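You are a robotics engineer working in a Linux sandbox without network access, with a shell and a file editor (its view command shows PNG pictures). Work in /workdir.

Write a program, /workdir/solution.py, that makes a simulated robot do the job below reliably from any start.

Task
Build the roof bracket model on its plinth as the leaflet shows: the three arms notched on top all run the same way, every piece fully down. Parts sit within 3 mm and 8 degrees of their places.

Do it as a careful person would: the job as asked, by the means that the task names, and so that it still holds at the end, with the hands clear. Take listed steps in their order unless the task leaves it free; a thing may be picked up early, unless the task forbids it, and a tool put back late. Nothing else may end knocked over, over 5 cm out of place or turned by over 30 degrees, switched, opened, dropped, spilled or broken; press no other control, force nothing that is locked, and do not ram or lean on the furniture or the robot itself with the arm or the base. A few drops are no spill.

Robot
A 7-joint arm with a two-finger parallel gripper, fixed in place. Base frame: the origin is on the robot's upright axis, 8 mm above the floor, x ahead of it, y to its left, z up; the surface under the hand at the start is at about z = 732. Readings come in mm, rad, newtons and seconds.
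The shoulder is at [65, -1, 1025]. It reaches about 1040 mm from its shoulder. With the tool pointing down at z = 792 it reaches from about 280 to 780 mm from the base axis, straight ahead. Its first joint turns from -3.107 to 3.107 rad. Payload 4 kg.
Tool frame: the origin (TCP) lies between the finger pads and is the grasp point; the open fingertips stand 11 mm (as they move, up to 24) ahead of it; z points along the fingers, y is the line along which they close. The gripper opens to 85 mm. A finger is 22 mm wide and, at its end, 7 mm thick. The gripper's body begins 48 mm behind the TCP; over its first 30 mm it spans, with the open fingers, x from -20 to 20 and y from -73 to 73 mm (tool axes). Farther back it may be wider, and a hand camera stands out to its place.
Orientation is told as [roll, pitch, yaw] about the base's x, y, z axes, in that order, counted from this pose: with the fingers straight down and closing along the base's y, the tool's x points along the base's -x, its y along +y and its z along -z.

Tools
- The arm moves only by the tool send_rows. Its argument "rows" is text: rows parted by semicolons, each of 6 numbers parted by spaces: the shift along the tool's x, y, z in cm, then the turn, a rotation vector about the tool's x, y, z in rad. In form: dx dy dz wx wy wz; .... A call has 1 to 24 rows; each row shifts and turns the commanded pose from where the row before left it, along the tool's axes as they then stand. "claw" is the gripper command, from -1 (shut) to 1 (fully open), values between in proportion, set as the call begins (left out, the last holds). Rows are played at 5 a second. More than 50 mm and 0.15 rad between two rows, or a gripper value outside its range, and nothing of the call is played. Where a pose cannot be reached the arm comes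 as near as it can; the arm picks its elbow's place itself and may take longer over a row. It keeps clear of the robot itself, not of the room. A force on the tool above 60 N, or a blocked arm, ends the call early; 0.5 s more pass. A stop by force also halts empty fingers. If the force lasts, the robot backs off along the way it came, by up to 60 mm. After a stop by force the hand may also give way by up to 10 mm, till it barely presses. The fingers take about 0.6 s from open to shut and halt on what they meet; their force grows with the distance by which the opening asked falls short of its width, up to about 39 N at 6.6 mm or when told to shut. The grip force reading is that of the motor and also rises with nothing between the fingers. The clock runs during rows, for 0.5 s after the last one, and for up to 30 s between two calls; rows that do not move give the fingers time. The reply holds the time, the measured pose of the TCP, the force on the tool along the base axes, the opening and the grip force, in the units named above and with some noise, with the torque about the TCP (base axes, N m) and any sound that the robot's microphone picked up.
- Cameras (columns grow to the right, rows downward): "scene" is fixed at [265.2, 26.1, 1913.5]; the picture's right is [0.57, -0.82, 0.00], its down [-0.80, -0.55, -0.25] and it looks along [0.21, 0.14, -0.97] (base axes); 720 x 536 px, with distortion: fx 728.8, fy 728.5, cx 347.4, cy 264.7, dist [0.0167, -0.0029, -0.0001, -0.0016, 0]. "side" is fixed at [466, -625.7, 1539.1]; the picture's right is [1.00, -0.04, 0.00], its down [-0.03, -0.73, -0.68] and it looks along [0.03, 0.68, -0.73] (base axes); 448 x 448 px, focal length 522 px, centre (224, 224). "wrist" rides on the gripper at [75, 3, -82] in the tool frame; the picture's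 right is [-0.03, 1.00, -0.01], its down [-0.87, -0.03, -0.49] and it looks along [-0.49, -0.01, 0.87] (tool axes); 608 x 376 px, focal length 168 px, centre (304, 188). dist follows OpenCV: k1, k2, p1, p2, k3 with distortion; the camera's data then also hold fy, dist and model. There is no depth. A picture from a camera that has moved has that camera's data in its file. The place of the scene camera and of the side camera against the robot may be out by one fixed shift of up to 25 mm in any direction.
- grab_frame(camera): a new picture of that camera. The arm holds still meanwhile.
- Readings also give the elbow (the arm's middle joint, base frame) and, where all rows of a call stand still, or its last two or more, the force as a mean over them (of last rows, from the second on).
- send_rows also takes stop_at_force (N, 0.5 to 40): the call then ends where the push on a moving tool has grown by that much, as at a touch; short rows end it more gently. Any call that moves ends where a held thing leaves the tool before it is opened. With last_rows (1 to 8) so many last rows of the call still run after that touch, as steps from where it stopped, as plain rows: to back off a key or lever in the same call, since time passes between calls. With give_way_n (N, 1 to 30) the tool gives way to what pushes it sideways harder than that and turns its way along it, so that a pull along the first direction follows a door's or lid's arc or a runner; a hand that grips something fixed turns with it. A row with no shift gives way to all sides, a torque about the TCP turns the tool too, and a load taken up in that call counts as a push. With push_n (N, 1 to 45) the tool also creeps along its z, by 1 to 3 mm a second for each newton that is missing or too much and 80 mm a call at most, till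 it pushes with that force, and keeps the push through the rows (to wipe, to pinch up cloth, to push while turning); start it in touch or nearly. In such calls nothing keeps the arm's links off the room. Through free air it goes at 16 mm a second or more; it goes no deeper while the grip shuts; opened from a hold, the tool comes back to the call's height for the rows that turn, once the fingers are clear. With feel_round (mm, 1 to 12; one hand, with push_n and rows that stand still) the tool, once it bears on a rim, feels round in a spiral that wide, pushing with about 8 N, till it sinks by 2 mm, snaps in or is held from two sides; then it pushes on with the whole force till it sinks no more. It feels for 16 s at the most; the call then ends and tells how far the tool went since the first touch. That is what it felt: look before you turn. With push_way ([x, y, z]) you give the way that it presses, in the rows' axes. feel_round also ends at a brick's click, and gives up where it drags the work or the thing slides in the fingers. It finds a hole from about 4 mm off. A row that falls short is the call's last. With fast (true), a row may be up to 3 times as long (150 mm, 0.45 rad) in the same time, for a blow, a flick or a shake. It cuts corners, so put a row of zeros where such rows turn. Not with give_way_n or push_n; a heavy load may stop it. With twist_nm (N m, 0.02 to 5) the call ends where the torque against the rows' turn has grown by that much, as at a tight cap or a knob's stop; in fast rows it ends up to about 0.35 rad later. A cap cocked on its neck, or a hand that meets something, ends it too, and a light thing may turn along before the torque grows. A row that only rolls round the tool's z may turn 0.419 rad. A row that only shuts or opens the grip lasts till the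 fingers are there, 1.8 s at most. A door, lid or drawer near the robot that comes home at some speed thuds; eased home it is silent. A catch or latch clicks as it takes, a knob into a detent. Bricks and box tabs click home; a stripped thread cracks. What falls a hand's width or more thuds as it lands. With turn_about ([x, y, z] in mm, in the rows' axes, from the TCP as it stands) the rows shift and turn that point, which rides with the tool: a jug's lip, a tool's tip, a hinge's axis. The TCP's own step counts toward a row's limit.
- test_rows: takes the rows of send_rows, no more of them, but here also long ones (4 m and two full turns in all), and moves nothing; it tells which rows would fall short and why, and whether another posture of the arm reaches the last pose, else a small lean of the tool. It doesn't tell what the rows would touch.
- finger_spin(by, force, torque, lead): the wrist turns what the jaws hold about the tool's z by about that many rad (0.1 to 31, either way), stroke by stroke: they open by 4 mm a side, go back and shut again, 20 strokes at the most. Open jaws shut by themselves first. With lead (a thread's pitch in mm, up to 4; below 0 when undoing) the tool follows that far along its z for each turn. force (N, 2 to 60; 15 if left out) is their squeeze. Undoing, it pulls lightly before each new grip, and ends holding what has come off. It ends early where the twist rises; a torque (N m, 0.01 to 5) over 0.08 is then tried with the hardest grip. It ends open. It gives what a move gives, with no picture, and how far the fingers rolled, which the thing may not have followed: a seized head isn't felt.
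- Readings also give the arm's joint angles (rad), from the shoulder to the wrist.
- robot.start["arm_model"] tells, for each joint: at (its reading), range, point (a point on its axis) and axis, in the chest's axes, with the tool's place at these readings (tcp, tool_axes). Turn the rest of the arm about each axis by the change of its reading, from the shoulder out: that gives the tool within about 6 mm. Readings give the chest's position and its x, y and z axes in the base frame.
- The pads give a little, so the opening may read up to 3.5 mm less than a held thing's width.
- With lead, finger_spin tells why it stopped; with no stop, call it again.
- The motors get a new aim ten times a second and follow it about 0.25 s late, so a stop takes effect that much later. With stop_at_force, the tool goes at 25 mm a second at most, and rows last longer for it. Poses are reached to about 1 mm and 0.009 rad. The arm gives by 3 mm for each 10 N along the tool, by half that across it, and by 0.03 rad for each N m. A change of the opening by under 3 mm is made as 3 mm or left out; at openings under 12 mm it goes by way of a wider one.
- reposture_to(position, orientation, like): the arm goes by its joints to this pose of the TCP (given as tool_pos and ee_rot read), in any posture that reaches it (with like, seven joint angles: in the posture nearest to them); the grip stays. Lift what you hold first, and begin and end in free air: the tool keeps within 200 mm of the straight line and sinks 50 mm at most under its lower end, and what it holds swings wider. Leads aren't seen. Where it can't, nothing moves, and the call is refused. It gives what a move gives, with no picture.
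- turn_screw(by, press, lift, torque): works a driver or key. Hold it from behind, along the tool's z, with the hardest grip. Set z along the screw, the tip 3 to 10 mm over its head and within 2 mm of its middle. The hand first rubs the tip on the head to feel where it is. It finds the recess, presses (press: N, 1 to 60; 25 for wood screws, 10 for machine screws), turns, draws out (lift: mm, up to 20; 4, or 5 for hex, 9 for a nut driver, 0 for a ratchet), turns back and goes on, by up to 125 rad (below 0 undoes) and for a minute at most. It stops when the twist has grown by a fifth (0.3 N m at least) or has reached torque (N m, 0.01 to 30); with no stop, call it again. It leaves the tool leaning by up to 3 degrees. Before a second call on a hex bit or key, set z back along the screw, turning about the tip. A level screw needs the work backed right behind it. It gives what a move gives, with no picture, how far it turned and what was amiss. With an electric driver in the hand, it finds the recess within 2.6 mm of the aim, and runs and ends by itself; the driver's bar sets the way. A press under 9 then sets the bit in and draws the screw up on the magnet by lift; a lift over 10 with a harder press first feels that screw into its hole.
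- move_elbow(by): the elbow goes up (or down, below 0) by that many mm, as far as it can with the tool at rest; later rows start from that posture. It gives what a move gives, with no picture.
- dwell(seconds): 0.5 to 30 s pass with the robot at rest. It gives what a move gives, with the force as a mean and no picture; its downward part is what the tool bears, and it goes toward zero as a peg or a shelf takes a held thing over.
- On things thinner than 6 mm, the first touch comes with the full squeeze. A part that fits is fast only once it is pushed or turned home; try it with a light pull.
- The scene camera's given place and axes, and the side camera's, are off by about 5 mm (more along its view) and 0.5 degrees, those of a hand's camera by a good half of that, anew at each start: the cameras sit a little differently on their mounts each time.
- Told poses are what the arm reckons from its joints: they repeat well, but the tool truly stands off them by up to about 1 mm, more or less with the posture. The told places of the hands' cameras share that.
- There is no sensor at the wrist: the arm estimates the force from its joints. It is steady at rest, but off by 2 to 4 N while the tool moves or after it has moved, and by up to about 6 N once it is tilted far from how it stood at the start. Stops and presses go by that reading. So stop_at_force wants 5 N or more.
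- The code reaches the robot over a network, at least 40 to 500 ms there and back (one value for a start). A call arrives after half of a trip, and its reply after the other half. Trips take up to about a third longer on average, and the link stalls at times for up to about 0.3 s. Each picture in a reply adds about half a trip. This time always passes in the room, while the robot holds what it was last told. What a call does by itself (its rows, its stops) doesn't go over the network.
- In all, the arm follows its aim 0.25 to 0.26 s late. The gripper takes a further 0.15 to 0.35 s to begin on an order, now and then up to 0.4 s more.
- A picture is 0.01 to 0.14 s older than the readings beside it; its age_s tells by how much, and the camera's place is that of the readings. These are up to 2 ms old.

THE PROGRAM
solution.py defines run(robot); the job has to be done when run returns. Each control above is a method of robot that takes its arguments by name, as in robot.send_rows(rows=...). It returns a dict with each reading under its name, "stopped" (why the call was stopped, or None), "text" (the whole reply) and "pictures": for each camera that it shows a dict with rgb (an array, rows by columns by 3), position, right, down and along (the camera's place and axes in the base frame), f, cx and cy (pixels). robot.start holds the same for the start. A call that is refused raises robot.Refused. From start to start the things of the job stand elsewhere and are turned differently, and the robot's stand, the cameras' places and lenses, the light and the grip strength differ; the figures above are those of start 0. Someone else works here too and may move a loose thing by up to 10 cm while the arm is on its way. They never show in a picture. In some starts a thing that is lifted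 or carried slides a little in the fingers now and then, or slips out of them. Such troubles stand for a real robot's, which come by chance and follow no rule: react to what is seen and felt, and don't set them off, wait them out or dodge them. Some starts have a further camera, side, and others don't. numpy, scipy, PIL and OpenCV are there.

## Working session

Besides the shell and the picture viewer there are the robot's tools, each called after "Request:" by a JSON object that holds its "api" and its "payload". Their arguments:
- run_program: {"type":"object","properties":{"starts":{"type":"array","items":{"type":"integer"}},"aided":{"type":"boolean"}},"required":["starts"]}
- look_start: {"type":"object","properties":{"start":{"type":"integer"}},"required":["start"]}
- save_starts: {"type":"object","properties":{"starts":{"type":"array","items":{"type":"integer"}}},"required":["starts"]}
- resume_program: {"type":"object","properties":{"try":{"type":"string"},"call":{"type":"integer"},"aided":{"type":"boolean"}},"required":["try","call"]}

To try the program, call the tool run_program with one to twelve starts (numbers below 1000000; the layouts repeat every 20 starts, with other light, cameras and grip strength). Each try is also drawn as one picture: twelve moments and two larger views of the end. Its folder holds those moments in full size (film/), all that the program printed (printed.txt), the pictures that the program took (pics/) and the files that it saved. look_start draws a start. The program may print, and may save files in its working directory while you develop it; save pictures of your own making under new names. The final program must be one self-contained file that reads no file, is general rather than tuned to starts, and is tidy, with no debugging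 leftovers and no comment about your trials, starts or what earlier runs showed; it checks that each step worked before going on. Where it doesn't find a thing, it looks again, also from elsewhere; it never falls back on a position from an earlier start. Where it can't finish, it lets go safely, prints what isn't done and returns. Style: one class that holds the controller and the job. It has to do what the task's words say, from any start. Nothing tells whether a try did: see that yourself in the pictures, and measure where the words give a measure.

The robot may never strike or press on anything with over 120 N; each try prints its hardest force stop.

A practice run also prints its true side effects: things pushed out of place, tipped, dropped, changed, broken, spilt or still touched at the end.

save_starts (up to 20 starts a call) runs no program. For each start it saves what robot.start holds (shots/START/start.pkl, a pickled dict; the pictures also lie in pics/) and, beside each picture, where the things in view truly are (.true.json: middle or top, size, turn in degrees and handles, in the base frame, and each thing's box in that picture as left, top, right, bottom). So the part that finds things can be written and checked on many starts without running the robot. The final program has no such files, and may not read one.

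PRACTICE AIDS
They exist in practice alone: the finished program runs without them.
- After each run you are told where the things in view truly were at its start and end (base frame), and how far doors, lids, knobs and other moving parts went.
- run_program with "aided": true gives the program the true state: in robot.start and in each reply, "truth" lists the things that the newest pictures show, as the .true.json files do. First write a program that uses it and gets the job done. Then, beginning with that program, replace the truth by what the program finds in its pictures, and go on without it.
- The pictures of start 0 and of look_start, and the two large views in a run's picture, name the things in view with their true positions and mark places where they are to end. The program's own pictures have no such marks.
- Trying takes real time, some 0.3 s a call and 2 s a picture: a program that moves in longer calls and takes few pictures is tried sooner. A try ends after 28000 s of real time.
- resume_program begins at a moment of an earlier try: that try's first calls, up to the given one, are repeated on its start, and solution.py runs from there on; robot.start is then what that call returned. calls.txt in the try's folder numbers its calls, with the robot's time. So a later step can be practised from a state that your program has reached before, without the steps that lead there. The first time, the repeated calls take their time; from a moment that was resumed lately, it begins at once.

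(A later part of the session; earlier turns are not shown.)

```bash
cd /workdir && sed -n 500,975p p2.py
```

```text
            self.loose.append(piece)
            explained[silhouette(view, self.shape(piece.kind).solids, piece.pose, 3)] = True

        known, self.loose = self.loose, []
        for piece in known:
            share, coloured = self.showing(view, colours, hidden, piece)
            spot = np.r_[self.middle(piece)[:2], self.table]
            line = spot - view.camera[:3, 3]
            if share < 0.02:
                self.loose.append(piece)
            elif share < 0.5 or norm(line[:2]) > -1.3 * line[2]:
                keep(piece)
            elif coloured > 0.35:
                if norm(line) < max(self.CLOSE_RANGE, 0.9 * piece.range):
                    fresh = self.measure_again(view, colours, hidden, piece)
                    if fresh and (share > 0.85 or family(fresh.kind) == family(piece.kind)):
                        piece = fresh
                keep(piece)
        plain = colours[STONE:].max(0) > 0
        for colour in (RED, GREEN, BLUE, ORANGE):
            tried, tinted = [], surrounded(colours[colour] > 0.9, plain, 0.12)
            while spots := [spot for spot in self.patches(view, tinted & ~explained, 300, 22000)
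                            if all(norm(spot - other) > 3 for other in tried)]:
                tried.append(spots[0])
                piece = self.recognise(view, colours * ~explained, hidden, colour, spots[0],
                                       self.fallen)
                if piece:
                    share, coloured = self.showing(view, colours, hidden, piece)
                    alone = all(norm(self.middle(piece) - self.middle(other)) > 18
                                for other in self.loose)
                    if share > 0.8 and coloured > 0.5 and alone:
                        keep(piece)
            clear = surrounded(tinted & ~explained, plain * ~hidden, 0.5)
            self.hints[:0] = self.patches(view, clear, 450, 12000)

    def evidence_for(self, view, kind, but=None):
        """How well each pixel agrees with a piece of a kind being there, from -1 to 1."""
        colours, hand = colour_maps(view, self.tones), hand_mask(view)
        evidence = (2 * colours[COLOUR[kind]] - 1) * ~hand
        for piece in self.model()[1:] + self.loose:
            if piece is not but and self.showing(view, colours, hand, piece)[0] > 0:
                region = silhouette(view, self.shape(piece.kind).solids, piece.pose, 1)
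                top = 0.1 if COLOUR[piece.kind] == COLOUR[kind] else 1
                evidence[region] = np.clip(evidence[region], -0.3, top)
        return evidence

    def find_fallen(self, kind, spot, views):
        """A piece that lies in any way near a spot, also on other things, or None."""
        shape, evidence = self.shape(kind), [self.evidence_for(view, kind) for view in views]
        fit = search_pose([(view, self.blockers(view)) for view in views], evidence, shape,
                          pose(spot - shape.middle), (70, 70, 35, PI, PI, PI))
        unexplained = max((image[silhouette(view, shape.solids, fit.pose)] > 0.5).sum()
                          / (silhouette(view, shape.solids, fit.pose).sum() + 1)
                          for view, image in zip(views, evidence))
        if fit.support > 0.58 and fit.seen > 40 and unexplained > 0.3:
            return Record(**vars(fit), kind=kind, view=None, range=0)
        return None

    def look_at(self, spot, distance=170.0, unlike=()):
        """Takes a picture of a spot from a clear pose, turned away from the given poses."""
        points, options = self.surroundings(), []
        bearing, _, _, roll_now, _, _ = self.to_polar(moved(self.aim, spot - self.aim[:3, 3]))
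        for extra, lean, roll in product((0, 50, 110), (0, -0.3, -0.55, 0.3),
                                         np.linspace(-2.4, 2.4, 9)):
            tool = self.from_polar(bearing, 0, 0, roll, 0, lean)
            sight = apply(tool @ self.mount, (0, -0.15 * (distance + extra), distance + extra))
            tool = moved(tool, spot - sight)
            alike = sum(max(0, 1.2 - norm(offset(tool, other)[3:])) for other in unlike)
            cost = extra / 25 + 4 * abs(lean) + abs(roll - roll_now) / 3 + 4 * alike
            if arm := self.posture(tool):
                options.append((cost + arm.strain + self.whim(), tool))
        for _, tool in sorted(options, key=lambda option: option[0]):
            if self.clearance(tool, self.width, points, self.held) > 12:
                self.travel(tool)
                return self.look()
        raise RuntimeError("the camera can't get a view of a piece")

    def look_round(self, spot, count, distance=170.0):
        views = []
        for _ in range(count):
            views.append(self.look_at(spot, distance, [view.tool for view in views]))
        return views

    def survey(self):
        """Finds the plinth, the leaflet and the pieces, and calibrates the hand camera."""
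        views = []
        for radius, side in self.SWEEPS:
            views += self.sweep(radius, side)
            self.measure_table_colour(views[3])
            found = self.find_plinth(views, (0.9, 0.95, 1.0, 1.05, 1.1))
            if found:
                self.plinth, self.scale = Record(kind="plinth", pose=found.pose), found.scale
                self.measure_stone_colour(found.view)
                self.calibrate([found.view], (3, 2))
                self.calibrate(views, (9, 7, 5, 3, 2))
                self.leaflet = self.find_leaflet(views)
                if self.leaflet is not None:
                    break
        else:
            raise RuntimeError("the plinth and the leaflet were not both found")
        self.set_opening(FULL_OPEN)
        close, centre = [], self.plinth.pose[:3, 3]
        bearing, points = self.to_polar(self.plinth.pose @ self.TOOL_DOWN)[0], self.surroundings()
        for roll, height, aside, *lean in ((2.3, 170, 60, 0, 0), (1.5, 115, 0, 0.3, 0),
                                           (0.8, 105, -40, 0, 0), (0, 115, 0, -0.3, 0),
                                           (-0.8, 105, 40, 0, 0), (-1.5, 115, 0, 0.3, 0),
                                           (-2.3, 170, -60, 0, 0)):
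            tool = self.from_polar(bearing, 0, 0, roll, *lean)
            tool = self.into_reach(moved(tool, centre - apply(tool, (15, aside, height))))
            if self.clearance(tool, FULL_OPEN, points) > 25:
                self.travel(tool)
                close.append(self.look())
        self.calibrate(views + close, (9, 7, 5, 3, 2, 1.5, 1.5))
        self.plan_places()
        for view in views + close:
            self.update_table(view)
        corners = self.obstacles(self.model() + self.loose)
        corners = corners[corners[:, 2] < self.table + 10, :2]
        self.work_area = ConvexHull(corners).equations

    # ------------------------------------------------------------ picking

    def holds_on(self, piece, to_build):
        """Where the pads can take a piece: the axis they close along, its width there, the spot.

        Holds to build with keep the fingers off the slot or crossing that takes the piece.
        A tipped arm is held by its upper edge, so that it can be rolled out of the fingers.
        """
        if piece.kind == "column":
            return [(axis, 44, (0, 0, 30)) for axis in (0, 1)]
        if piece.kind == "cap":
            return [(0, 54, (0, -5, 16)), (0, 54, (0, 5, 16)), (1, 54, (-5, 0, 16)), (1, 54, (5, 0, 16))]
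        if piece.kind == "block":
            height = 14 if tilt_of(piece.pose) < 2.4 else 8
            ends = [] if to_build else [(0, 32, (0, y, height - 1)) for y in (-5, 5)]
            return [(1, 32, (0, 0, height))] + ends
        if to_build:
            out = 34 if family(piece.kind) == "beam" else 26
            return [(1, 20, (x, 0, 23)) for x in (-out, out)]
        spots = [x for x in (-26, 26, -55, 55, -90, 90) if abs(x) < HALF_LENGTH[family(piece.kind)] - 30]
        if tilt_of(piece.pose) < 0.8:
            return [(1, 20, (x, 0, z)) for x in spots for z in (16, 23)]
        edge = 9.5 * np.sign(piece.pose[2, 1])
        return [(2, 28, (x, edge, 14)) for x in spots] + [(1, 20, (x, 0, -1)) for x in spots]

    def grips(self, piece, to_build):
        """Ways to grip a piece where it lies, easiest first."""
        pitches = np.arange(-3, 4) * 0.14 if to_build else np.arange(-10, 11) * PI / 28
        rolls = (0,) if to_build else np.arange(-4, 5) * 0.1
        options = []
        for (axis, width, spot), way in product(self.holds_on(piece, to_build), (-1, 1)):
            closing, width = way * piece.pose[:3, axis], width * self.scale
            if piece.kind == "column" and tilt_of(piece.pose) > 0.8:
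                closing = way * heading(np.arctan2(piece.pose[0, 2], -piece.pose[1, 2]))
            if abs(closing[2]) > 0.6:
                continue
            across = heading(np.arctan2(closing[0], -closing[1]))
            above = pose(apply(piece.pose, np.array(spot) * self.scale))
            above[:3, :3] = np.c_[across, closing, np.cross(across, closing)]
            for pitch, roll, tool in self.leaning_tools(piece, above, width, pitches, rolls):
                if arm := self.posture(tool):
                    grip = inv(tool) @ piece.pose
                    cost = norm(spot[:2]) / 20 + 5 * abs(pitch) + 15 * abs(roll) + arm.strain
                    if to_build and is_bar(piece.kind):
                        cost += self.end_cost(piece.kind, grip)
                    if cost < np.inf:
                        options.append(Record(kind=piece.kind, tool=tool, width=width, grip=grip,
                                              cost=cost + self.whim()))
        return sorted(options, key=lambda option: option.cost)

    def leaning_tools(self, piece, hold, width, pitches, rolls):
        """Tool poses that lean from a hold, keep off the ground and have both pads on the piece."""
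        shape = self.shape(piece.kind)
        edges = apply(piece.pose, shape.edges[:, 0])
        flanks = [edges[side * apply(inv(hold), edges)[:, 1] > width / 2 - 2] for side in (-1, 1)]
        for pitch, roll in product(pitches, rolls):
            depth = 8 - 8 * min(abs(pitch), 0.5) + width / 2 * abs(roll)
            tool = (hold @ pose(turn=(0, pitch, 0)) @ pose(turn=(roll, 0, 0))
                    @ pose((0, 0, depth - tip_ahead(width))))
            lack = lowest(shape, piece.pose) + 3 - lowest(hand_shape(round(width + 7)), tool)
            tool = tool @ pose((0, 0, np.clip(lack / tool[2, 2], -20, 0)))
            sides = [apply(inv(tool), flank) for flank in flanks]
            if all(((abs(x) < 6) & (z < tip_ahead(width) - 3)).any() for x, _, z in
                   (side.T for side in sides)):
                yield pitch, roll, tool

    def end_cost(self, kind, grip):
        """How poorly the camera sees a held arm's end, the only mark along an upper arm."""
        high = self.shape(kind).high
        end = max(apply(grip, [high * (1, 0, 1), high * (-1, 0, 1)]), key=lambda spot: spot[0])
        _, down, along = apply(inv(self.mount), end)
        if "upper" in kind and -down > 0.94 * self.half_view * along:
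            return np.inf
        return abs(end[0] - self.mount[0, 3] - 8) / 20

    def free_grips(self, grips, points):
        """Those of the grips that the hand has room for, each with the opening to come with."""
        for grip in grips:
            for spare in (18, 7):
                grip.opening = grip.width + spare
                stages = [(grip.tool, grip.opening, None), (grip.tool, grip.width, None),
                          (grip.tool @ pose((0, 0, -30)), grip.opening, None),
                          (self.hover(grip), grip.opening, None),
                          (moved(grip.tool, 25 * UP), grip.width, None),
                          (self.lifted(grip.tool), grip.width, grip)]
                if all(self.clearance(self.into_reach(tool), width, points, held) > 2
                       for tool, width, held in stages):
                    yield grip
                    break

    def seat_for(self, grip, places, points):
        """The place and the pose on it that suit a piece so gripped best, or None."""
        options = []
        for place, turn in product(places, np.arange(0, 6, symmetry(grip.kind))):
            tool = self.plinth.pose @ place.pose @ spin(turn) @ inv(grip.grip)
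            if all(self.clearance(moved(tool, rise * UP), grip.width + 8, points) > 0.5
                   for rise in (0, 45)):
                options.append((self.posture(tool).strain, place, turn))
        return min(options, key=lambda option: option[0])[1:] if options else None

    def building_grip(self, piece, places, around, on_model):
        """A grip that takes an upright piece straight to one of the places, or None."""
        if tilt_of(piece.pose) > 0.2:
            return None
        return next((grip for grip in self.free_grips(self.grips(piece, True), around)
                     if self.seat_for(grip, places, on_model)), None)

    def hover(self, grip):
        return self.into_reach(grip.tool @ pose((-12, 0, -65)))

    def lifted(self, tool):
        return self.into_reach(moved(tool, 50 * UP))

    def rise(self):
        """Lifts the held piece straight up, slowly at first."""
        goal = self.lifted(self.aim)
        self.move(moved(self.aim, 15 * UP), step=4)
        self.move(goal, step=15, rest=1)

    def sight_from_above(self, piece, grip):
        """The piece and its pose as seen from over the grip, or None if it lies otherwise now."""
        self.set_opening(grip.opening)
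        self.travel(self.hover(grip))
        view = self.look()
        self.update_table(view)
        stray = not self.upright(piece)
        for other, turn in product(self.loose, np.arange(0, 6, symmetry(piece.kind))):
            change = offset(piece.pose, other.pose @ spin(turn))
            alike = other.kind == piece.kind or stray and family(other.kind) == family(piece.kind)
            if (alike and norm(change[:3]) < 12 and norm(change[3:]) < 0.3
                    and (other.view is view or stray and self.still_there(other, view))):
                return other, other.pose @ spin(turn)
        self.forget(piece)
        self.hints.append(self.middle(piece))
        return None

    def pick(self, piece, grip):
        """Grips a piece, checks the hold and lifts it. False if it did not lie as expected."""
        self.misses += 1
        sighting = self.sight_from_above(piece, grip)
        if sighting is None:
            return False
        piece, where = sighting
        tool = where @ inv(grip.grip)
        if self.clearance(tool, grip.opening, self.surroundings(but=piece)) < 0.5:
            return False
        self.forget(piece)
        self.hints.append(self.middle(piece))
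        if (self.creep(tool @ pose((0, 0, -32)), 12, 12) and self.creep(tool @ pose((0, 0, -6)), 9)
                and self.still_there(piece, self.look()) and self.creep(tool, 9)):
            self.set_opening(grip.width - 7)
            if abs(self.width - grip.width) < 4:
                hold = self.squared(piece.kind, inv(self.tool) @ where)
                self.held = Record(kind=piece.kind, width=self.width, grip=hold, anchor=hold,
                                   changes=[], support=0.75, slid=False)
                self.rise()
                self.measure_held(self.look())
                self.misses -= 1
                return True
            self.set_opening(grip.opening)
        self.move(tool @ pose((0, 0, -32)), self.hover(grip))
        self.update_table(self.look())
        self.shaken = apart(tool, self.plinth.pose) < 150
        return False

    def still_there(self, piece, view):
        fit = fit_pose([(view, self.blockers(view))], self.shape(piece.kind), piece.pose,
                       (1, 1, 0.5, 0.01, 0.01, 0.03))
        return fit.support > 0.45

    def squared(self, kind, grip):
        """A piece's pose in the tool frame once the pads have centred and squared it."""
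        if kind != "column":
            axis = grip[:3, np.abs(grip[1, :3]).argmax()]
            grip = moved(grip, turn=np.cross(axis * np.sign(axis[1]), (0, 1, 0)))
        return moved(grip, (0, -apply(grip, 14 * self.scale * UP)[1], 0))

    def let_go(self, opening):
        """Opens the fingers and draws the hand back."""
        self.held = None
        self.set_opening(opening)
        self.move(self.into_reach(self.aim @ pose((0, 0, -25))), step=10)
        self.move(self.into_reach(moved(self.aim, 35 * UP)))

    def beyond_work(self, points):
        """How far the points reach beyond the area that the things of the job first took up."""
        return (np.array(points)[:, :2] @ self.work_area[:, :2].T + self.work_area[:, 2]).max()

    def free_spots(self, near, taken):
        """Open spots of the table within easy reach and away from the model, nearest first."""
        spots = [np.r_[self.shoulder[:2], self.table] + radius * heading(bearing)
                 for radius in range(360, 661, 30) for bearing in np.arange(-PI, PI, 30 / radius)]
        spots = [spot for spot in spots if norm(spot - self.plinth.pose[:3, 3]) > 205
                 and self.beyond_work([spot]) < -25
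                 and norm(taken[:, :2] - spot[:2], axis=1).min() > 55]
        return sorted(spots, key=lambda spot: norm(spot - near))

    def lies_for(self, kind, now):
        """The turns in which a piece so posed may be laid down, most upright first."""
        tilt = tilt_of(now)
        turns = [turn for turn in resting_turns(kind) if norm(turn) < tilt + 0.2]
        if is_bar(kind) and tilt > 0.8:
            turns.append((round(tilt / (PI / 2)) * PI / 2 - self.ROLL_OVER, 0, 0))
        return sorted(turns, key=norm)

    def drop_for(self, grip, turn):
        """How high over the table a piece so turned has to be let go, for the hand's sake."""
        tool = resting_pose(self.shape(grip.kind), turn, 0, np.zeros(3)) @ inv(grip.grip)
        if tool[2, 2] > -0.4:
            return np.inf
        return max(0, 1 - lowest(hand_shape(round(grip.width + 4)), tool))

    def parking(self, grip, start, turn, points):
        """A tool pose that lays a piece so gripped down in the open, so turned, or None."""
        shape, low = self.shape(grip.kind), points[points[:, 2] < self.table + 40]
        twins = np.arange(0, 6, symmetry(grip.kind)) if any(turn) else [0]
        turns = [offset(np.eye(4), pose(turn=turn) @ spin(twin))[3:] for twin in twins]
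        turns = [turn for turn in turns if self.drop_for(grip, turn) < 5]
        for turn, spot in product(turns, self.free_spots(start[:3, 3], low) if turns else []):
            options, drop = [], self.drop_for(grip, turn)
            for yaw in np.arange(0, 2 * PI, PI / 8):
                where = resting_pose(shape, turn, yaw, spot + drop * UP)
                tool = where @ inv(grip.grip)
                arm = self.posture(tool)
                if (arm and self.beyond_work(apply(where, shape.corners)) < 0
                        and box_distance(apply(inv(where), low), shape.low, shape.high) > 30):
                    options.append((arm.strain + norm(offset(start, tool)[3:]) / 5, tool))
            for _, tool in sorted(options, key=lambda option: option[0])[:4]:
                backs = [tool, moved(tool, -30 * tool[:3, 2] * (1, 1, 0) + 3 * UP)]
                ends = [tool] + [self.into_reach(back @ pose((0, 0, -30))) for back in backs]
                if (min(self.clearance(end, grip.width + 4, points) for end in ends) > 0.5
                        and self.route(self.lifted(start), self.lifted(tool), grip.width, grip,
                                       points)):
                    return tool
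        return None

    def set_down(self):
        """Puts the held piece down on a free spot of the table, as upright as the grip allows."""
        held, points = self.held, self.surroundings()
        start = moved(self.aim, -50 * UP)
        for turn in self.lies_for(held.kind, self.tool @ held.grip):
            tool = self.parking(held, start, turn, points)
            if tool is not None:
                break
        else:
            raise RuntimeError(f"there is no free spot for the {held.kind}")
        self.travel(self.lifted(tool))
        if self.creep(moved(tool, 5 * UP), 8):
            self.creep(moved(tool, -8 * UP), 6, 1)
        piece = Record(kind=held.kind, pose=tool @ held.grip, range=np.inf, view=None)
        self.hints.append(self.middle(piece))
        if turn in resting_turns(held.kind):
            self.loose.append(piece)
            self.let_go(held.width + 10)
        else:
            self.roll_over()
        self.update_table(self.look_at(self.middle(piece)))

    def roll_over(self):
        """Lets go of an arm that leans on an edge, so that it falls upright behind the fingers."""
        back = -self.tool[:3, 2] * (1, 1, 0)
        width, self.held = self.held.width, None
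        self.set_opening(width + 3.5)
        self.creep(moved(self.aim, 28 * back + 3 * UP), 15, 2)
        self.let_go(width + 3.5)

    def shifting_grip(self, piece):
        """A grip with which a piece can be laid in the open, as upright as may be, or None."""
        points = self.surroundings(but=piece)
        grips = list(self.free_grips(self.grips(piece, False), points))
        for turn, grip in product(self.lies_for(piece.kind, piece.pose), grips):
            held = Record(kind=grip.kind, width=grip.width, grip=self.squared(grip.kind, grip.grip))
            if self.parking(held, grip.tool, turn, points) is not None:
                return grip
        return None

    def ways_to_drag(self, piece):
        """Tool poses that touch a piece from above, each with a pull away from the model."""
        shape, others = self.shape(piece.kind), self.surroundings(but=piece)
        edges, touches, options = apply(piece.pose, shape.edges[:, 0]), [], []
        away = np.arctan2(*(self.middle(piece) - self.plinth.pose[:3, 3])[1::-1])
        for lean, side, roll in product(np.arange(7) / 5, np.arange(-5, 6) / 3, range(4)):
            tool = spin(away + side) @ pose(turn=(0, lean, 0)) @ spin(roll * PI / 2) @ self.TOOL_DOWN
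            tips = apply(tool, box((-11, 11), (-7, 7), [tip_ahead(0)]))
            touches.append((3 * lean + abs(side) / 2,
                            moved(tool, -tips[tips[:, 2] < tips[:, 2].min() + 1].mean(0))))
        for along, veer in product((-24, 24) if is_bar(piece.kind) else (0,), np.arange(-2, 3) / 2):
            spot, pull = apply(piece.pose, shape.middle + (along, 0, 0)), 55 * heading(away + veer)
            spot[2] = edges[norm((edges - spot)[:, :2], axis=1) < 22, 2].max(initial=spot[2])
            ends = [moved(piece.pose, share * pull + 3 * UP) for share in (0.4, 1)]
            trouble = sum(box_distance(apply(inv(end), others), shape.low, shape.high) < 1
                          for end in ends) + ramp(self.beyond_work([spot + pull]), 0, 90)
            options += [(5 * trouble + abs(veer) + cost + self.whim(), moved(tool, spot), pull)
                        for cost, tool in touches]
        return [option[1:] for option in sorted(options, key=lambda option: option[0])]

    def drag(self, piece):
        """Presses the shut fingers on a piece and draws it from the model. False if it can't."""
        points = self.surroundings(but=piece)
        if lowest(self.shape(piece.kind), piece.pose) > self.table + 40:
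            return False
        for tool, pull in self.ways_to_drag(piece):
            start = self.into_reach(tool @ pose((0, 0, -45)))
            stages = [start] + [moved(tool, shift) for shift in (-UP, pull, pull + 30 * UP)]
            if all(self.clearance(stage, 0, points) > 1.5 for stage in stages):
                self.set_opening(0)
                self.travel(start)
                self.forget(piece)
                self.lose(piece.kind, self.middle(piece) + pull)
                if self.creep(moved(tool, 5 * UP), 8):
                    self.creep(moved(tool, -6 * UP), 6, 1)
                    self.creep(moved(self.tool, -1.5 * UP), 15)
                    self.move(moved(self.aim, pull), step=4, stop_at_force=20)
                self.move(self.into_reach(self.aim @ pose((0, 0, -30))), step=10)
                self.shaken = True
                return True
        return False

    def shift_piece(self, piece):
        """Moves a piece that is tipped or far off into the open, or else one that hems it in."""
        shape = self.shape(piece.kind)

        def gap(other):
            skin = apply(inv(piece.pose) @ other.pose, self.shape(other.kind).skin)
            return box_distance(skin, shape.low, shape.high) - (other is piece)

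        by_model = gap(self.plinth) < 60
        if by_model and self.whim() > 2 and self.drag(piece):
            return
        for other in sorted(self.loose, key=gap):
            if gap(other) < 28 and (grip := self.shifting_grip(other)):
                if self.pick(other, grip):
                    self.set_down()
                return
        if not (by_model and self.drag(piece)):
            self.forget(piece)
            self.hints.append(self.middle(piece))
            raise RuntimeError(f"the hand can't get at the {piece.kind}")

    # ------------------------------------------------------------ building

    def plan_places(self):
        """Lists the leaflet's steps, with each piece's pose on the plinth."""
        steps = [[("column", 0, 0, SEAT["plinth"])], [("cap", 0, 0, SEAT["plinth"] + SEAT["column"])]]
        level = SEAT["plinth"] + SEAT["column"] + SEAT["cap"]
        for tier in HALF_LENGTH:
            steps += [[("lower " + tier, 0, 0, level)], [("upper " + tier, PI / 2, 0, level)]]
            if tier in PEG_AT:
                level += SEAT[tier]
                steps.append([("block", i * PI / 2, PEG_AT[tier], level) for i in range(4)])
                level += SEAT["block"]
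        self.places = [Record(step=number, kind=kind, piece=None, play=0.033,
                              pose=spin(yaw) @ pose(self.scale * np.array([out, 0, height])))
                       for number, step in enumerate(steps) for kind, yaw, out, height in step]

    def bearers(self, place):
```

```bash
cd /workdir && sed -n 975,1447p p2.py
```

```text
    def bearers(self, place):
        """The pieces that carry and guide the piece at a place."""
        back = 2 if place.kind == "block" or "upper" in place.kind else 1
        return [other.piece for other in self.places
                if place.step - back <= other.step < place.step] or [self.plinth]

    def seat_pose(self, place, height=0):
        """Where a piece has to pass at a height, given how the pieces under it really sit.

        An upper arm first finds its partner's notch and then draws it into line with the slots.
        """
        nominal = self.plinth.pose @ place.pose
        under = [inv(nominal) @ piece.pose for piece in self.bearers(place)]
        if place.kind == "block":
            arm = max(under, key=lambda each: abs(each[0, 0]))
            peg = apply(arm, (np.sign(arm[0, 0]) * norm(place.pose[:2, 3]), 0, 28))
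            shift, yaw = peg[:2], wrap(yaw_of(arm), PI)
        elif len(under) < 4:
            shift, yaw = apply(under[0], 30 * UP)[:2], wrap(yaw_of(under[0]), PI / 2)
            play = 0.04 if place.kind == "cap" else 0.008
            yaw -= np.clip(yaw, -play, play)
        else:
            spots = np.array([apply(each, 18 * UP) for each in under[:4]])
            spots = spots[np.argsort(spots[:, 0])]
            shift = np.array([spots[1:3, 0].mean(), spots[[0, 3], 1].mean()])
            yaw = np.arctan2(*(spots[3] - spots[0])[1::-1])
        if "upper" in place.kind:
            notch = apply(under[-1], 20 * UP)
            share = 0.5 if "short" in place.kind else 0.1 + 0.8 * ramp(height / self.scale, 10, 15)
            shift = np.array([notch[0], share * notch[1] + (1 - share) * shift[1]])
        return nominal @ pose(np.r_[shift, height], yaw * UP)

    def refit(self, piece, views, reaches=(3, 2, 1.5, 1.5)):
        """Fits a piece of the model to pictures, close to where it is thought to be."""
        sights = [(view, self.blockers(view, but=piece)) for view in views]
        spread = 1, 1, 0.3 if piece.kind == "block" else 1, 1e-4, 1e-4, 0.03
        return fit_pose(sights, self.shape(piece.kind), piece.pose, spread, reaches)

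    def measure_bearers(self, place, views):
        for piece in self.bearers(place):
            fit = self.refit(piece, views)
            if fit.support > 0.45:
                piece.pose = fit.pose
            elif fit.seen > 40:
                raise RuntimeError(f"the {piece.kind} is not where it was")

    def measure_held(self, view):
        """Measures how the piece sits in the fingers. False if it has slid since last seen.

        The light shifts the edges along the pads as a small slide would, so they count
        little unless they show that an arm has clearly swung. For the same reason a shift
        along the line of sight is believed only as far as one across it goes with it.
        """
        held, shape = self.held, self.shape(self.held.kind)
        evidence = self.evidence_for(view, held.kind)
        view = Record(**vars(view) | dict(camera=inv(view.tool) @ view.camera, tool=pose()))
        sights, twist = [(view, [])], 0.05 if held.kind == "column" else 0.005
        area = abs(evidence[silhouette(view, shape.solids, held.grip)]).sum() + 1

        def merit(fit):
            return fit.support + evidence[silhouette(view, shape.solids, fit.pose)].sum() / area

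        def swung(start):
            return fit_pose(sights, shape, start, (1.5, 0.5, 1.5, 0.003, 0.07, twist),
                            (5, 4, 3, 2, 2), pivot=(0, 0, 0))

        starts = [offset(held.anchor, held.grip)[0]]
        if is_bar(held.kind) and not held.changes:
            starts += [-2.5, 2.5]
        fit = near = max((fit_pose(sights, shape, moved(held.anchor, (ahead, 0, 0)),
                                   (1.5, 0.5, 1.5, 0.003, 0.015, twist), (4, 3, 2, 2), (1, 0.1, 1))
                          for ahead in starts),
                         key=lambda fit: merit(fit) - largest_shift(shape, held.grip, fit.pose) / 50)
        if is_bar(held.kind):
            swing = swung(fit.pose)
            if abs(offset(held.anchor, swing.pose)[4]) > 0.038:
                fit = swung(swing.pose)
        else:
            shift, sight = offset(held.anchor, fit.pose)[:3], offset(view.camera, fit.pose)[:3]
            sight /= norm(sight)
            depth, across = shift @ sight, norm(np.cross(shift, sight))
            fit.pose = moved(fit.pose, (np.clip(depth, -across, across) - depth) * sight)
        if fit.support < held.support - 0.1:
            far = search_pose(sights, [evidence], shape, held.anchor,
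                              (25, 0.6, 25, 0.006, 0.6, 2 * twist))
            if merit(far) > merit(fit) + 0.3:
                fit = far
        if fit.support < 0.3:
            raise RuntimeError(f"the {held.kind} sits askew in the fingers")
        if fit is not near:
            held.anchor, held.changes, held.slid = fit.pose, [], True
        steady = largest_shift(shape, held.grip, fit.pose) < 2 + shape.radius / 100
        held.changes = (held.changes if steady else []) + [offset(held.anchor, fit.pose)]
        held.grip = moved(held.anchor, *np.median(held.changes, axis=0).reshape(2, 3))
        held.support = fit.support
        return steady

    def look_past(self, place, above):
        """Pictures of a place from either side of the held piece, taken as they are asked for."""
        ahead, points = self.held.grip[0, 3], self.surroundings()
        shifts = [(ahead - 60, 32, 0), (ahead - 25, -32, 0)] if is_bar(place.kind) else [
            (-62, 0, 0), (-35, 0, 0)]
        tools = [self.into_reach(moved(above, above[:3, :3] @ shift * (1, 1, 0))) for shift in shifts]
        tools = [tool for tool in tools if self.clearance(tool, self.width, points, self.held) > 6]
        for tool in tools or [above]:
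            self.travel(tool)
            yield self.look()

    def line_up(self, places):
        """Brings the held piece to just above a place. Gives the place and the piece's turn."""
        kind = self.held.kind
        for _ in range(5):
            choice = self.seat_for(self.held, places, self.surroundings())
            if choice is None:
                break
            place, turn = choice
            high, views = self.depth(kind) + (36 if "upper" in kind else 25), []
            for view in self.look_past(place, self.tool_over(place, turn, high)):
                views.append(view)
                if not self.measure_held(view):
                    break
            else:
                self.measure_bearers(place, views)
                self.move(self.tool_over(place, turn, high), step=12)
                if all(self.creep(self.tool_over(place, turn, self.depth(kind) + gap))
                       for gap in (14, 6)):
                    views.append(self.look())
                    if self.measure_held(views[-1]):
                        self.measure_bearers(place, views)
                        return choice
                self.rise()
        raise RuntimeError(f"the {kind} can't be lined up as it is held")

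    def depth(self, kind):
        """How far a piece sinks from where it first meets the model."""
        return self.scale * (14 if "upper" in kind else SINK[family(kind)])

    def tool_over(self, place, turn, height, pull=0.15):
        """The tool pose with the piece so high over its seat, pulled towards the leaflet's place."""
        seat = self.seat_pose(place, height)
        astray = offset(seat, self.plinth.pose @ place.pose)
        seat = moved(seat, np.clip(astray[:3], -pull, pull) * (1, 1, 0),
                     np.clip(astray[5], -pull / 60, pull / 60) * UP)
        return seat @ spin(turn) @ inv(self.held.grip)

    def feel_down(self, place, turn, height):
        """Lowers the held piece to a height, feeling to each side if it catches in the middle."""
        for ahead, aside in self.FEEL_SHIFTS:
            shift = apply(spin(yaw_of(self.tool)), (ahead, aside, 0))
            self.creep(moved(self.tool_over(place, turn, self.depth(place.kind) + 1), shift))
            if self.sink(moved(self.tool_over(place, turn, height), shift), 7):
                return True
            self.move(moved(self.tool, 2 * UP), step=1)
        return False

    def enter_blocks(self, place, turn, rim):
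        """Dips an arm into its blocks' slots; they give way too easily for a stop by force."""
        if not self.settle(self.tool_over(place, turn, rim + 1.5), lever=80):
            return False
        free = self.push
        return (self.sink(self.tool_over(place, turn, rim - 4.5), 6)
                and self.push < max(free, 0) + 2.8 + 0.4 * self.misses)

    def lower_home(self, place, turn):
        """Lowers the held piece onto its seat. False if it caught on the way.

        A push off the middle tips the model, so an arm is brought to just over its seat
        and a block halfway down its peg; their weight does the rest.
        """
        kind, rim = place.kind, self.scale * SINK[family(place.kind)]
        if not self.creep(self.tool_over(place, turn, self.depth(kind) + 3)):
            return False
        if kind == "block":
            return (self.settle(self.tool_over(place, turn, rim + 0.3))
                    and self.creep(self.tool_over(place, turn, rim / 2 + 0.8), 5))
        if family(kind) in ("long", "beam"):
            entered = (("lower" in kind or self.feel_down(place, turn, rim + 1))
                       and self.enter_blocks(place, turn, rim))
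        else:
            entered = self.feel_down(place, turn, rim - 4.5)
        doubt = 2.5 * self.held.slid
        if entered:
            height, force = (0.8 + doubt, 5) if is_bar(kind) else (-4, 7)
            self.creep(self.tool_over(place, turn, height, pull=0.5), force, 1)
        return entered and self.tool[2, 3] < self.tool_over(place, turn, 3 + doubt)[2, 3]

    def put_on(self, places):
        """Lines the held piece up, lowers it home, lets go and checks how it sits."""
        held = self.held
        for _ in range(2):
            place, turn = self.line_up(places)
            if self.lower_home(place, turn):
                place.piece = Record(kind=held.kind, pose=self.seat_pose(place))
                self.let_go(held.width + 9)
                self.inspect(place)
                return
            self.misses += 1
            self.rise()
        raise RuntimeError(f"the {held.kind} does not go down")

    def askew_blocks(self):
        """The places whose blocks have turned on their pegs and still lie open."""
        return [place for place in self.places
                if place.kind == "block" and place.piece and not self.is_covered(place)
                and abs(offset(self.seat_pose(place), place.piece.pose)[5]) > place.play]

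    def pinch_into(self, place, goal, spare):
        """Brings a piece of the model into a pose by closing the fingers on it there."""
        wanted = Record(kind=place.kind, pose=moved(goal, 2 * UP))
        points = self.surroundings(but=place.piece)
        for grip in self.free_grips(self.grips(wanted, True), points):
            if self.clearance(grip.tool, grip.width + spare, points) > 0.5:
                self.set_opening(grip.width + spare)
                self.travel(moved(grip.tool, 30 * UP))
                if self.creep(moved(grip.tool, 6 * UP)) and self.settle(grip.tool):
                    self.set_opening(grip.width - 1)
                self.let_go(grip.width + 9)
                return

    def square_block(self, place):
        """Turns a block along its arm."""
        place.play += 0.008
        seat = self.seat_pose(place)
        self.pinch_into(place, moved(seat, offset(seat, place.piece.pose)[:3] * (0.5, 0.5, 0)), 9)
        self.inspect(place)

    def about_column(self, angle):
        return self.plinth.pose @ spin(angle) @ inv(self.plinth.pose)

    def twist(self):
        """How far the topmost arms stand turned from the leaflet's places."""
        turns = [offset(self.plinth.pose @ place.pose, place.piece.pose)[5]
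                 for place in self.places if place.piece and is_bar(place.kind)]
        return np.mean(turns[-2:]) if len(turns) > 1 else 0.0

    def untwist(self):
        """Turns the model back on its tenons, by its topmost piece."""
        self.twist_play += 0.002
        place = [place for place in self.places if place.piece][-1]
        back = self.about_column(np.clip(-1.2 * self.twist(), -0.06, 0.06))
        self.pinch_into(place, back @ place.piece.pose, 16)
        self.shaken = True

    def is_covered(self, place):
        """Whether a later piece of the model rests on the one at a place."""
        skin = apply(place.pose, self.shape(place.kind).skin)
        return any(box_distance(apply(inv(other.pose), skin), self.shape(other.kind).low,
                                self.shape(other.kind).high) < 1
                   for other in self.places if other.piece and other.step > place.step)

    def is_seated(self, place, views):
        """Whether the pictures show a piece fully down in its place; None if they hardly show it."""
        piece, shape = place.piece, self.shape(place.kind)
        sights = [(view, self.blockers(view, but=piece)) for view in views]
        fits = [fit_pose(sights, shape, piece.pose @ spin(turn), (1.5, 1.5, 0.4, 1e-4, 1e-4, 0.06))
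                for turn in ((0, -0.2, 0.2) if place.kind == "block" else (0,))]
        level = max(fits, key=lambda fit: fit.score)
        if level.seen < 40:
            return None
        if max(self.own_colour(view, blockers, piece) for view, blockers in sights) < 0.4:
            return False
        free = fit_pose(sights, shape, level.pose, (3, 3, 3, 0.1, 0.1, 0.1))
        fit = free if free.support > level.support + 0.2 else level
        astray = apply(inv(self.seat_pose(place)) @ fit.pose, shape.corners) - shape.corners
        if fit.support < 0.48 or astray[:, 2].max() > 3.5 or norm(astray.mean(0)[:2]) > 4:
            return False
        piece.pose = level.pose
        return True

    def own_colour(self, view, blockers, piece):
        """How much of its colour a piece shows where nothing stands in front of it."""
        points, eye = apply(piece.pose, self.shape(piece.kind).core), view.camera[:3, 3]
        for faces, where in blockers + [(hand_shape(round(view.width)).faces, view.tool)]:
            points = points[~shadowed(faces, apply(inv(where), points), apply(inv(where), eye))]
        pixels = project(view, points)
        pixels = pixels[in_picture(view, pixels)]
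        if len(pixels) < 4:
            return 0.0
        alike = [RED, ORANGE] if COLOUR[piece.kind] in (RED, ORANGE) else [COLOUR[piece.kind]]
        return sample(colour_maps(view, self.tones)[alike].max(0), pixels[None]).mean()

    def inspect(self, place):
        """Checks a piece just put on; one that sits wrong counts as loose again."""
        views = [self.look()]
        if self.is_seated(place, views):
            return
        spot = self.middle(place.piece)
        views += self.look_round(spot, 2)
        if not self.is_seated(place, views):
            place.piece = None
            self.lose(place.kind, spot)
            raise RuntimeError(f"the {place.kind} does not sit in its place")

    def check_model(self):
        """Strikes off pieces that left their places, and counts those that fell into theirs."""
        top = max(self.middle(piece)[2] for piece in self.model())
        views = self.look_round(np.r_[self.plinth.pose[:2, 3], top], 3, 220)
        self.follow_plinth(views)
        self.follow_twist(views)
        for place in reversed(self.places):
            if place.piece and not self.is_covered(place) and self.is_seated(place, views) is False:
                self.lose(place.kind, self.middle(place.piece))
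                place.piece = None
        for place in self.next_places():
            if place.kind in self.unseen():
                place.piece = Record(kind=place.kind, pose=self.seat_pose(place))
                if not self.is_seated(place, views):
                    place.piece = None
        for view in views:
            self.update_table(view)

    def follow_plinth(self, views):
        """Finds the plinth anew, and with it the model, if it has been moved."""
        sights = [(view, self.blockers(view, but=self.plinth)) for view in views]
        shape, spread = self.shape("plinth"), (3, 3, 0.1, 1e-4, 1e-4, 0.05)
        fit = fit_pose(sights, shape, self.plinth.pose, spread)
        if fit.support < 0.5 and (found := self.find_plinth(views, [round(self.scale, 4)])):
            guess = moved(found.pose, (self.table - found.pose[2, 3]) * UP)
            fit = fit_pose(sights, shape, guess, spread)
        turn = yaw_of(fit.pose) - yaw_of(self.plinth.pose)
        now = fit.pose @ spin(wrap(turn, PI / 2) - turn)
        if fit.support >= 0.5 and largest_shift(shape, self.plinth.pose, now) > 3:
            change = now @ inv(self.plinth.pose)
            for piece in self.model():
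                piece.pose = change @ piece.pose

    def follow_twist(self, views):
        """Finds how far a knock has turned the pieces over the column on their tenons."""
        crown = self.model()[2:]

        def score(angle):
            back = self.about_column(-angle)
            turned = [Record(**vars(view) | dict(camera=back @ view.camera, tool=back @ view.tool))
                      for view in views]
            return sum(self.refit(piece, turned, [2]).score for piece in crown[-6:])

        change = self.about_column(max(0.02 * np.arange(-8, 9), key=score))
        for piece in crown:
            piece.pose = change @ piece.pose
        for piece in crown[-6:]:
            if (fit := self.refit(piece, views)).support > 0.45:
                piece.pose = fit.pose

    def make_room(self):
        """Shifts one piece that the growing model would put out of the hand's way."""
        blocks = sorted((piece for piece in self.loose if piece.kind == "block"),
                        key=lambda piece: apart(piece.pose, self.plinth.pose))
        waiting = self.waiting()
        pairs = list(zip(blocks, [place for place in waiting if place.kind == "block"]))
        pairs += [(piece, place) for piece in self.loose for place in waiting
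                  if is_bar(piece.kind) and place.kind == "upper " + family(piece.kind)]
        for piece, place in pairs:
            if place.step <= waiting[0].step + 1 or apart(piece.pose, self.plinth.pose) > 200:
                continue
            future = [other for other in self.planned(place.step) if other.place is not place]
            points = self.obstacles([self.plinth] + future)
            if next(self.free_grips(self.grips(piece, True), points), None) is None:
                self.shift_piece(piece)
                return True
        return False

    def unseen(self):
        """The kinds of which fewer pieces are known than the model still needs."""
        needed = [place.kind for place in self.waiting()]
        known = [family(piece.kind) for piece in self.loose + [self.held] if piece]
        return [kind for kind in dict.fromkeys(needed)
                if known.count(family(kind)) < [family(each) for each in needed].count(family(kind))]

    def follow_hints(self):
        """Looks closely where a piece fell, then where something unexplained showed."""
        visited = []
        while self.hints and self.unseen() and len(visited) < 5:
            spot = self.hints.pop()
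            if self.beyond_work([spot]) < 130 and all(norm(spot - other) > 30 for other in visited):
                visited.append(spot)
                spot = np.r_[spot[:2], max(spot[2], self.table + 20)]
                views = self.look_round(spot, 3, 190)
                for view in views:
                    self.update_table(view)
                found = [self.find_fallen(kind, spot, views) for kind in self.unseen()]
                if any(found):
                    self.loose.append(max(filter(None, found), key=lambda piece: piece.score))

    def search(self):
        """Looks for the pieces that are not accounted for, in the end all over the table."""
        self.follow_hints()
        for radius, side in self.SWEEPS:
            if self.unseen():
                for view in self.sweep(radius, side):
                    self.update_table(view)
                    if not self.unseen():
                        break
                self.follow_hints()
        if self.unseen():
            raise RuntimeError(f"a {self.unseen()[0]} can't be found")

    def candidates(self, kind):
        """Loose pieces that are or may be of a kind, the likeliest and nearest to the model first."""
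        pieces = [piece for piece in self.loose if piece.kind == kind
                  or family(piece.kind) == family(kind) and piece.range > self.CLOSE_RANGE]
        return sorted(pieces, key=lambda piece: (piece.kind != kind,
                                                 apart(piece.pose, self.plinth.pose)))

    def advance(self):
        """Does the next thing that the model needs."""
        places = self.next_places()
        kind, self.top_step = places[0].kind, max(self.top_step, places[0].step)
        if not self.unseen():
            self.hints = []
        if self.shaken:
            self.shaken = False
            self.check_model()
        elif self.held:
            self.set_down()
        elif self.unseen():
            self.search()
        elif strays := [piece for piece in self.loose if not self.upright(piece)]:
            self.shift_piece(max(strays, key=lambda piece: self.middle(piece)[2]))
        elif abs(self.twist()) > self.twist_play:
            self.untwist()
        elif askew := self.askew_blocks():
            self.square_block(askew[0])
        elif not self.candidates(kind):
            for piece in [piece for piece in self.loose if family(piece.kind) == family(kind)]:
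                self.forget(piece)
        elif not self.make_room():
            piece = self.candidates(kind)[0]
            around = self.surroundings(but=piece)
            grip = self.building_grip(piece, places, around, self.obstacles(self.model()))
            if piece.kind != kind or (grip is None and piece.range > self.CLOSE_RANGE):
                self.update_table(self.look_at(self.middle(piece)))
                piece.range = self.CLOSE_RANGE
            elif grip is None:
                self.shift_piece(piece)
            elif self.pick(piece, grip):
                self.put_on(places)

    def build(self):
        """Works on until the model is whole or a long row of attempts has brought nothing."""
        most = idle = 0
        while self.waiting() and idle < 30:
            try:
                self.advance()
            except (RuntimeError, self.robot.Refused) as trouble:
                self.shaken, self.misses = True, self.misses + 1
                print(f"Setback: {trouble}.")
            idle += 1
            if len(self.model()) > most:
                most, idle, self.misses = len(self.model()), 0, 0

    def withdraw(self):
        """Puts down what the hand still holds and takes it up and away from the model."""
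        if self.held:
            self.set_down()
        bearing, radius, height, roll, *_ = self.to_polar(self.aim)
        height = max(height, self.table + 340)
        self.travel(self.into_reach(self.from_polar(bearing, min(radius, 450), height, roll)))

    def run(self):
        for stage in (self.survey, self.build, self.withdraw):
            try:
                stage()
            except (RuntimeError, self.robot.Refused) as trouble:
                print(f"Stopped: {trouble}.")
        if self.places and not self.waiting():
            print("The model is built.")
        else:
            missing = ", ".join(place.kind for place in self.waiting())
            print(f"Not built: {missing or 'the whole model'}.")


def run(robot):
    Builder(robot).run()
```

```bash
cd /workdir && cp p1.py p1_025.py && cp p2.py p2_025.py && cat ed.py && cat hooks.py dev.py && cat x2.py && awk 'length>100{print FILENAME": "FNR": "$0}' p1.py p2.py && ls runs/025_start26 | head -20
```

```text
import re
def sub(f,a,b,n=1):
    s=open(f).read();assert s.count(a)>=1,('missing',a[:60]);assert n==0 or s.count(a)==n,('count',s.count(a),a[:60]);open(f,'w').write(s.replace(a,b))
def span(s,name):
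    m=re.search(r'^((?: *@.*\n)*)( *)def '+name+r'\(',s,re.M);assert m,name;ind=len(m.group(2))
    e=re.search(r'\n\n+(?= {0,%d}\S)|\Z'%ind,s[m.end():]);return m.start(),m.end()+e.start()
def put(f,name,new):
    "replaces a def by new text (may hold several defs; empty deletes)"
    s=open(f).read();a,b=span(s,name);new=new.strip('\n')
    open(f,'w').write(s[:a]+new+s[b:] if new else s[:a]+s[b:].lstrip('\n'))
def show(f,*names):
    s=open(f).read()
    for n in names:a,b=span(s,n);print(s[a:b]+'\n')
if __name__=='__main__':
    import sys
    for n in sys.argv[1:]:show('p2.py' if 'def '+n+'(' in open('p2.py').read() else 'p1.py',n)
for n in 'untwist drag square_block survey pick put_on set_down shift_piece search look_at check_model line_up'.split():
    if hasattr(Builder, n): trace(n)
@after('calibrate')
def _(b, views, *a):
    yield
    log('cal', len(views), pv(b.plinth.pose), 'scale', round(b.scale, 4), 'fix', dv(np.eye(4), b.camera_fix), vs_truth(b, b.plinth))
@after('survey')
def _(b):
    yield
    for p in b.loose: log(' ', short(p), 'sup', p.support, 'rng', round(p.range), vs_truth(b, p))
@after('pick')
def _(b, piece, grip):
    r = yield
    if r: log('picked w', b.width, 'exp', grip.width, 'grip', dv(grip.grip, b.held.grip), 'q3', b.joints[2])
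    else: log('not picked')
@after('measure_held')
def _(b, view):
    g = b.held.grip.copy()
    r = yield
    log('held' if r else 'SLID', dv(g, b.held.grip), vs_truth(b, Record(kind=b.held.kind, pose=view.tool @ b.held.grip)))
@after('measure_bearers')
def _(b, place, views):
    old = [p.pose.copy() for p in b.bearers(place)]
    yield
    log('bearers', *[dv(o, p.pose) for o, p in zip(old, b.bearers(place))])
@after('settle')
def _(b, goal, *a, **k):
    r = yield
    log('settled', r, len(b.lags), dv(goal, b.tool))
@after('let_go')
def _(b, *a):
    h = b.held and Record(kind=b.held.kind, pose=b.tool @ b.held.grip)
    if h: log('at release', dv(b.plinth.pose, h.pose), vs_truth(b, h))
    yield
@after('inspect')
def _(b, place):
    yield
    if place.piece: log('inspected', dv(b.plinth.pose @ place.pose, place.piece.pose), 'nominal z', place.pose[2, 3], vs_truth(b, place.piece))
@after('find_fallen')
def _(b, kind, spot, views):
    r = yield
    log('fallen', kind, spot, r and (short(r), round(r.support, 2), vs_truth(b, r)))
@after('lower_home')
def _(b, place, turn):
    n = len(DEV.calls)
    r = yield
    k = sum(1 for c in DEV.calls[n:] if not isinstance(c[2], str) and c[2].get('stopped')) - (r and place.kind in ('cap', 'column'))
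    if k > 0: log('CATCH ' * k, place.kind)
    log('home', r, place.kind, 'push', b.push)
@after('enter_blocks')
def _(b, place, turn, rim):
    r = yield
    log('entered' if r else 'EARS', place.kind, 'push', b.push, dv(b.tool_over(place, turn, rim - 4.5), b.tool))
@after('follow_twist')
def _(b, views):
    t = b.twist()
    yield
    log('twist', np.degrees(t), np.degrees(b.twist()))


# ================= development harness (not part of the final program)
import pickle, copy, sys, time, traceback
LOG = open(globals().get('LOGNAME', 'log.txt'), 'w')
DEV = Record(calls=[], looks=[], t=0, truth={}, depth=0, b=None)
def log(*a):
    print(f'[{len(DEV.calls)} {DEV.t:.0f}s]' + ' ' * DEV.depth, *[np.round(x, 2).tolist() if isinstance(x, (np.ndarray, float)) else x for x in a], file=LOG, flush=True)
def pv(M):
    return f"({M[0,3]:.1f},{M[1,3]:.1f},{M[2,3]:.1f} y{np.degrees(yaw_of(M)):.1f} t{np.degrees(tilt_of(M)):.1f})"
def dv(A, B):
    o = offset(np.eye(4), inv(A) @ B)
    return "[%.2f %.2f %.2f | %.2f %.2f %.2f]" % (*o[:3], *np.degrees(o[3:]))
def strip(r):
    r = dict(r)
    r['pictures'] = {k: {a: b for a, b in v.items() if a != 'rgb'} for k, v in (r.get('pictures') or {}).items()}
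    return r
class Proxy:
    def __init__(s, robot):
        s.robot, s.start, s.Refused = robot, robot.start, robot.Refused
    def __getattr__(s, name):
        def call(**kw):
            try:
                r = getattr(s.robot, name)(**kw)
            except s.Refused as e:
                DEV.calls.append((name, kw, str(e))); log('REFUSED', name, e); raise
            DEV.calls.append((name, kw, strip(r))); DEV.t = r.get('t', DEV.t)
            if r.get('truth'): DEV.truth = r['truth']
            if r.get('stopped'): log('STOP', r['stopped'][:70], r.get('tool_pos'), r.get('wrist_force'))
            for line in r.get('text', '').split('\n'):
                if 'sound' in line or 'heard' in line: log('SOUND', line)
            return r
        return call
def short(x):
    if isinstance(x, Record):
        return getattr(x, 'kind', 'rec') + (pv(x.pose) if hasattr(x, 'pose') else pv(x.tool) if hasattr(x, 'tool') else '')
    if isinstance(x, np.ndarray): return pv(x) if x.shape == (4, 4) else str(np.round(x, 1)) if x.size < 8 else 'arr'
    if isinstance(x, list): return f'list{len(x)}'
    return str(x)[:40]
def trace(name):
    f = getattr(Builder, name)
    def g(s, *a, **k):
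        log(name, *[short(x) for x in a]); DEV.depth += 1
        try: return f(s, *a, **k)
        except RuntimeError as e:
            log('!!', name, e); raise
        finally: DEV.depth -= 1
    setattr(Builder, name, g)
def vs_truth(b, p):
    if not DEV.truth: return ''
    m = b.middle(p); t = min(DEV.truth, key=lambda t: norm(t['centre'] - m))
    if norm(t['centre'] - m) > 25: return 'T?'
    return f"T[{t['name'][:11]} {np.round(m - t['centre'], 1).tolist()} y{np.degrees(wrap(yaw_of(p.pose) - np.radians(t['yaw']), PI / 2)):.1f} t{t['tilt']}]"
def after(name):
    def deco(h):
        if not hasattr(Builder, name): return
        f = getattr(Builder, name)
        def g(s, *a, **k):
            gen = h(s, *a, **k); next(gen)
            r = f(s, *a, **k)
            try: gen.send(r)
            except StopIteration: pass
            return r
        setattr(Builder, name, g)
    return deco
def state(b):
    cp = lambda p: dict(kind=p.kind, pose=p.pose.copy())
    return dict(loose=[cp(p) for p in b.loose], model=[cp(p) for p in b.model()], scale=b.scale, table=b.table, fix=b.camera_fix.copy(), colour=copy.copy(b.tones),
                held=b.held and dict(kind=b.held.kind, grip=b.held.grip.copy()), leaflet=b.leaflet)
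@after('look')
def _(b):
    if DEV.looks: DEV.looks[-1]['after'] = state(b)
    v = yield
    v.call = len(DEV.calls)
    who = [f.name for f in traceback.extract_stack() if hasattr(Builder, f.name)][-2:]
    DEV.looks.append(dict(call=v.call, who=who, told=v.told, tool=v.tool, width=v.width, focal=v.focal, centre=v.centre, before=state(b), truth=DEV.truth))
exec(HOOKS)
def run(robot):
    b = DEV.b = Builder(Proxy(robot)); t0 = time.process_time()
    try:
        b.run()
    except Exception:
        log(traceback.format_exc()); print(traceback.format_exc()[-300:])
    finally:
        if DEV.looks: DEV.looks[-1]['after'] = state(b)
        log('END cpu', time.process_time() - t0, 'looks', len(DEV.looks))
        pickle.dump(dict(start=strip(robot.start), calls=DEV.calls, looks=DEV.looks), open(globals().get('RECNAME', 'rec.pkl'), 'wb'))
RNG = np.random.default_rng(int(time.time() * 1000) % 2 ** 31)
DROPS = {}
_travel = Builder.travel
def travel(b, goal):
    h = b.held
    if h and len(h.changes) == 1 and not getattr(h, 'tried', 0):
        h.tried = 1
        if RNG.random() < CHANCE.get(h.kind, CHANCE['bar']) and DROPS.get(h.kind, 0) < MOST.get(h.kind, 1):
            way = b.route(b.aim, goal, b.width, h, b.surroundings())
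            if way:
                DROPS[h.kind] = DROPS.get(h.kind, 0) + 1
                b.move(*way[:int(RNG.random() * len(way)) + 1])
                for _ in range(20):
                    lean = moved(b.aim, turn=RNG.uniform(-1, 1, 3) * (.6, .6, .3))
                    if b.clearance(lean, b.width + 20, b.surroundings(), h) > 6:
                        b.move(lean); break
                log('DROP', h.kind, dv(b.plinth.pose, b.tool @ h.grip))
                b.held = None; b.set_opening(h.width + 15)
                b.lose(h.kind, np.r_[b.tool[:2, 3], b.table])
                raise RuntimeError(f'the {h.kind} slipped out of the fingers')
    return _travel(b, goal)
Builder.travel = travel
CHANCE = {'column': 1, 'cap': 1, 'block': .25, 'bar': .5}
MOST = {'column': 2, 'cap': 2, 'block': 4}
p2.py: 407:         """The likeliest poses that cover a spot, for a piece that lies turned in one of these ways."""
p2.py: 631:             return [(0, 54, (0, -5, 16)), (0, 54, (0, 5, 16)), (1, 54, (-5, 0, 16)), (1, 54, (5, 0, 16))]
p2.py: 639:         spots = [x for x in (-26, 26, -55, 55, -90, 90) if abs(x) < HALF_LENGTH[family(piece.kind)] - 30]
p2.py: 902:             tool = spin(away + side) @ pose(turn=(0, lean, 0)) @ spin(roll * PI / 2) @ self.TOOL_DOWN
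p2.py: 963:         steps = [[("column", 0, 0, SEAT["plinth"])], [("cap", 0, 0, SEAT["plinth"] + SEAT["column"])]]
p2.py: 1047:                          key=lambda fit: merit(fit) - largest_shift(shape, held.grip, fit.pose) / 50)
p2.py: 1077:         tools = [self.into_reach(moved(above, above[:3, :3] @ shift * (1, 1, 0))) for shift in shifts]
p2.py: 1113:         """The tool pose with the piece so high over its seat, pulled towards the leaflet's place."""
p2.py: 1226:         """Whether the pictures show a piece fully down in its place; None if they hardly show it."""
p2.py: 1341:                 if known.count(family(kind)) < [family(each) for each in needed].count(family(kind))]
p2.py: 1372:         """Loose pieces that are or may be of a kind, the likeliest and nearest to the model first."""
calls.txt
film
film.png
log.txt
pics
printed.txt
rec.pkl
solution.py
```

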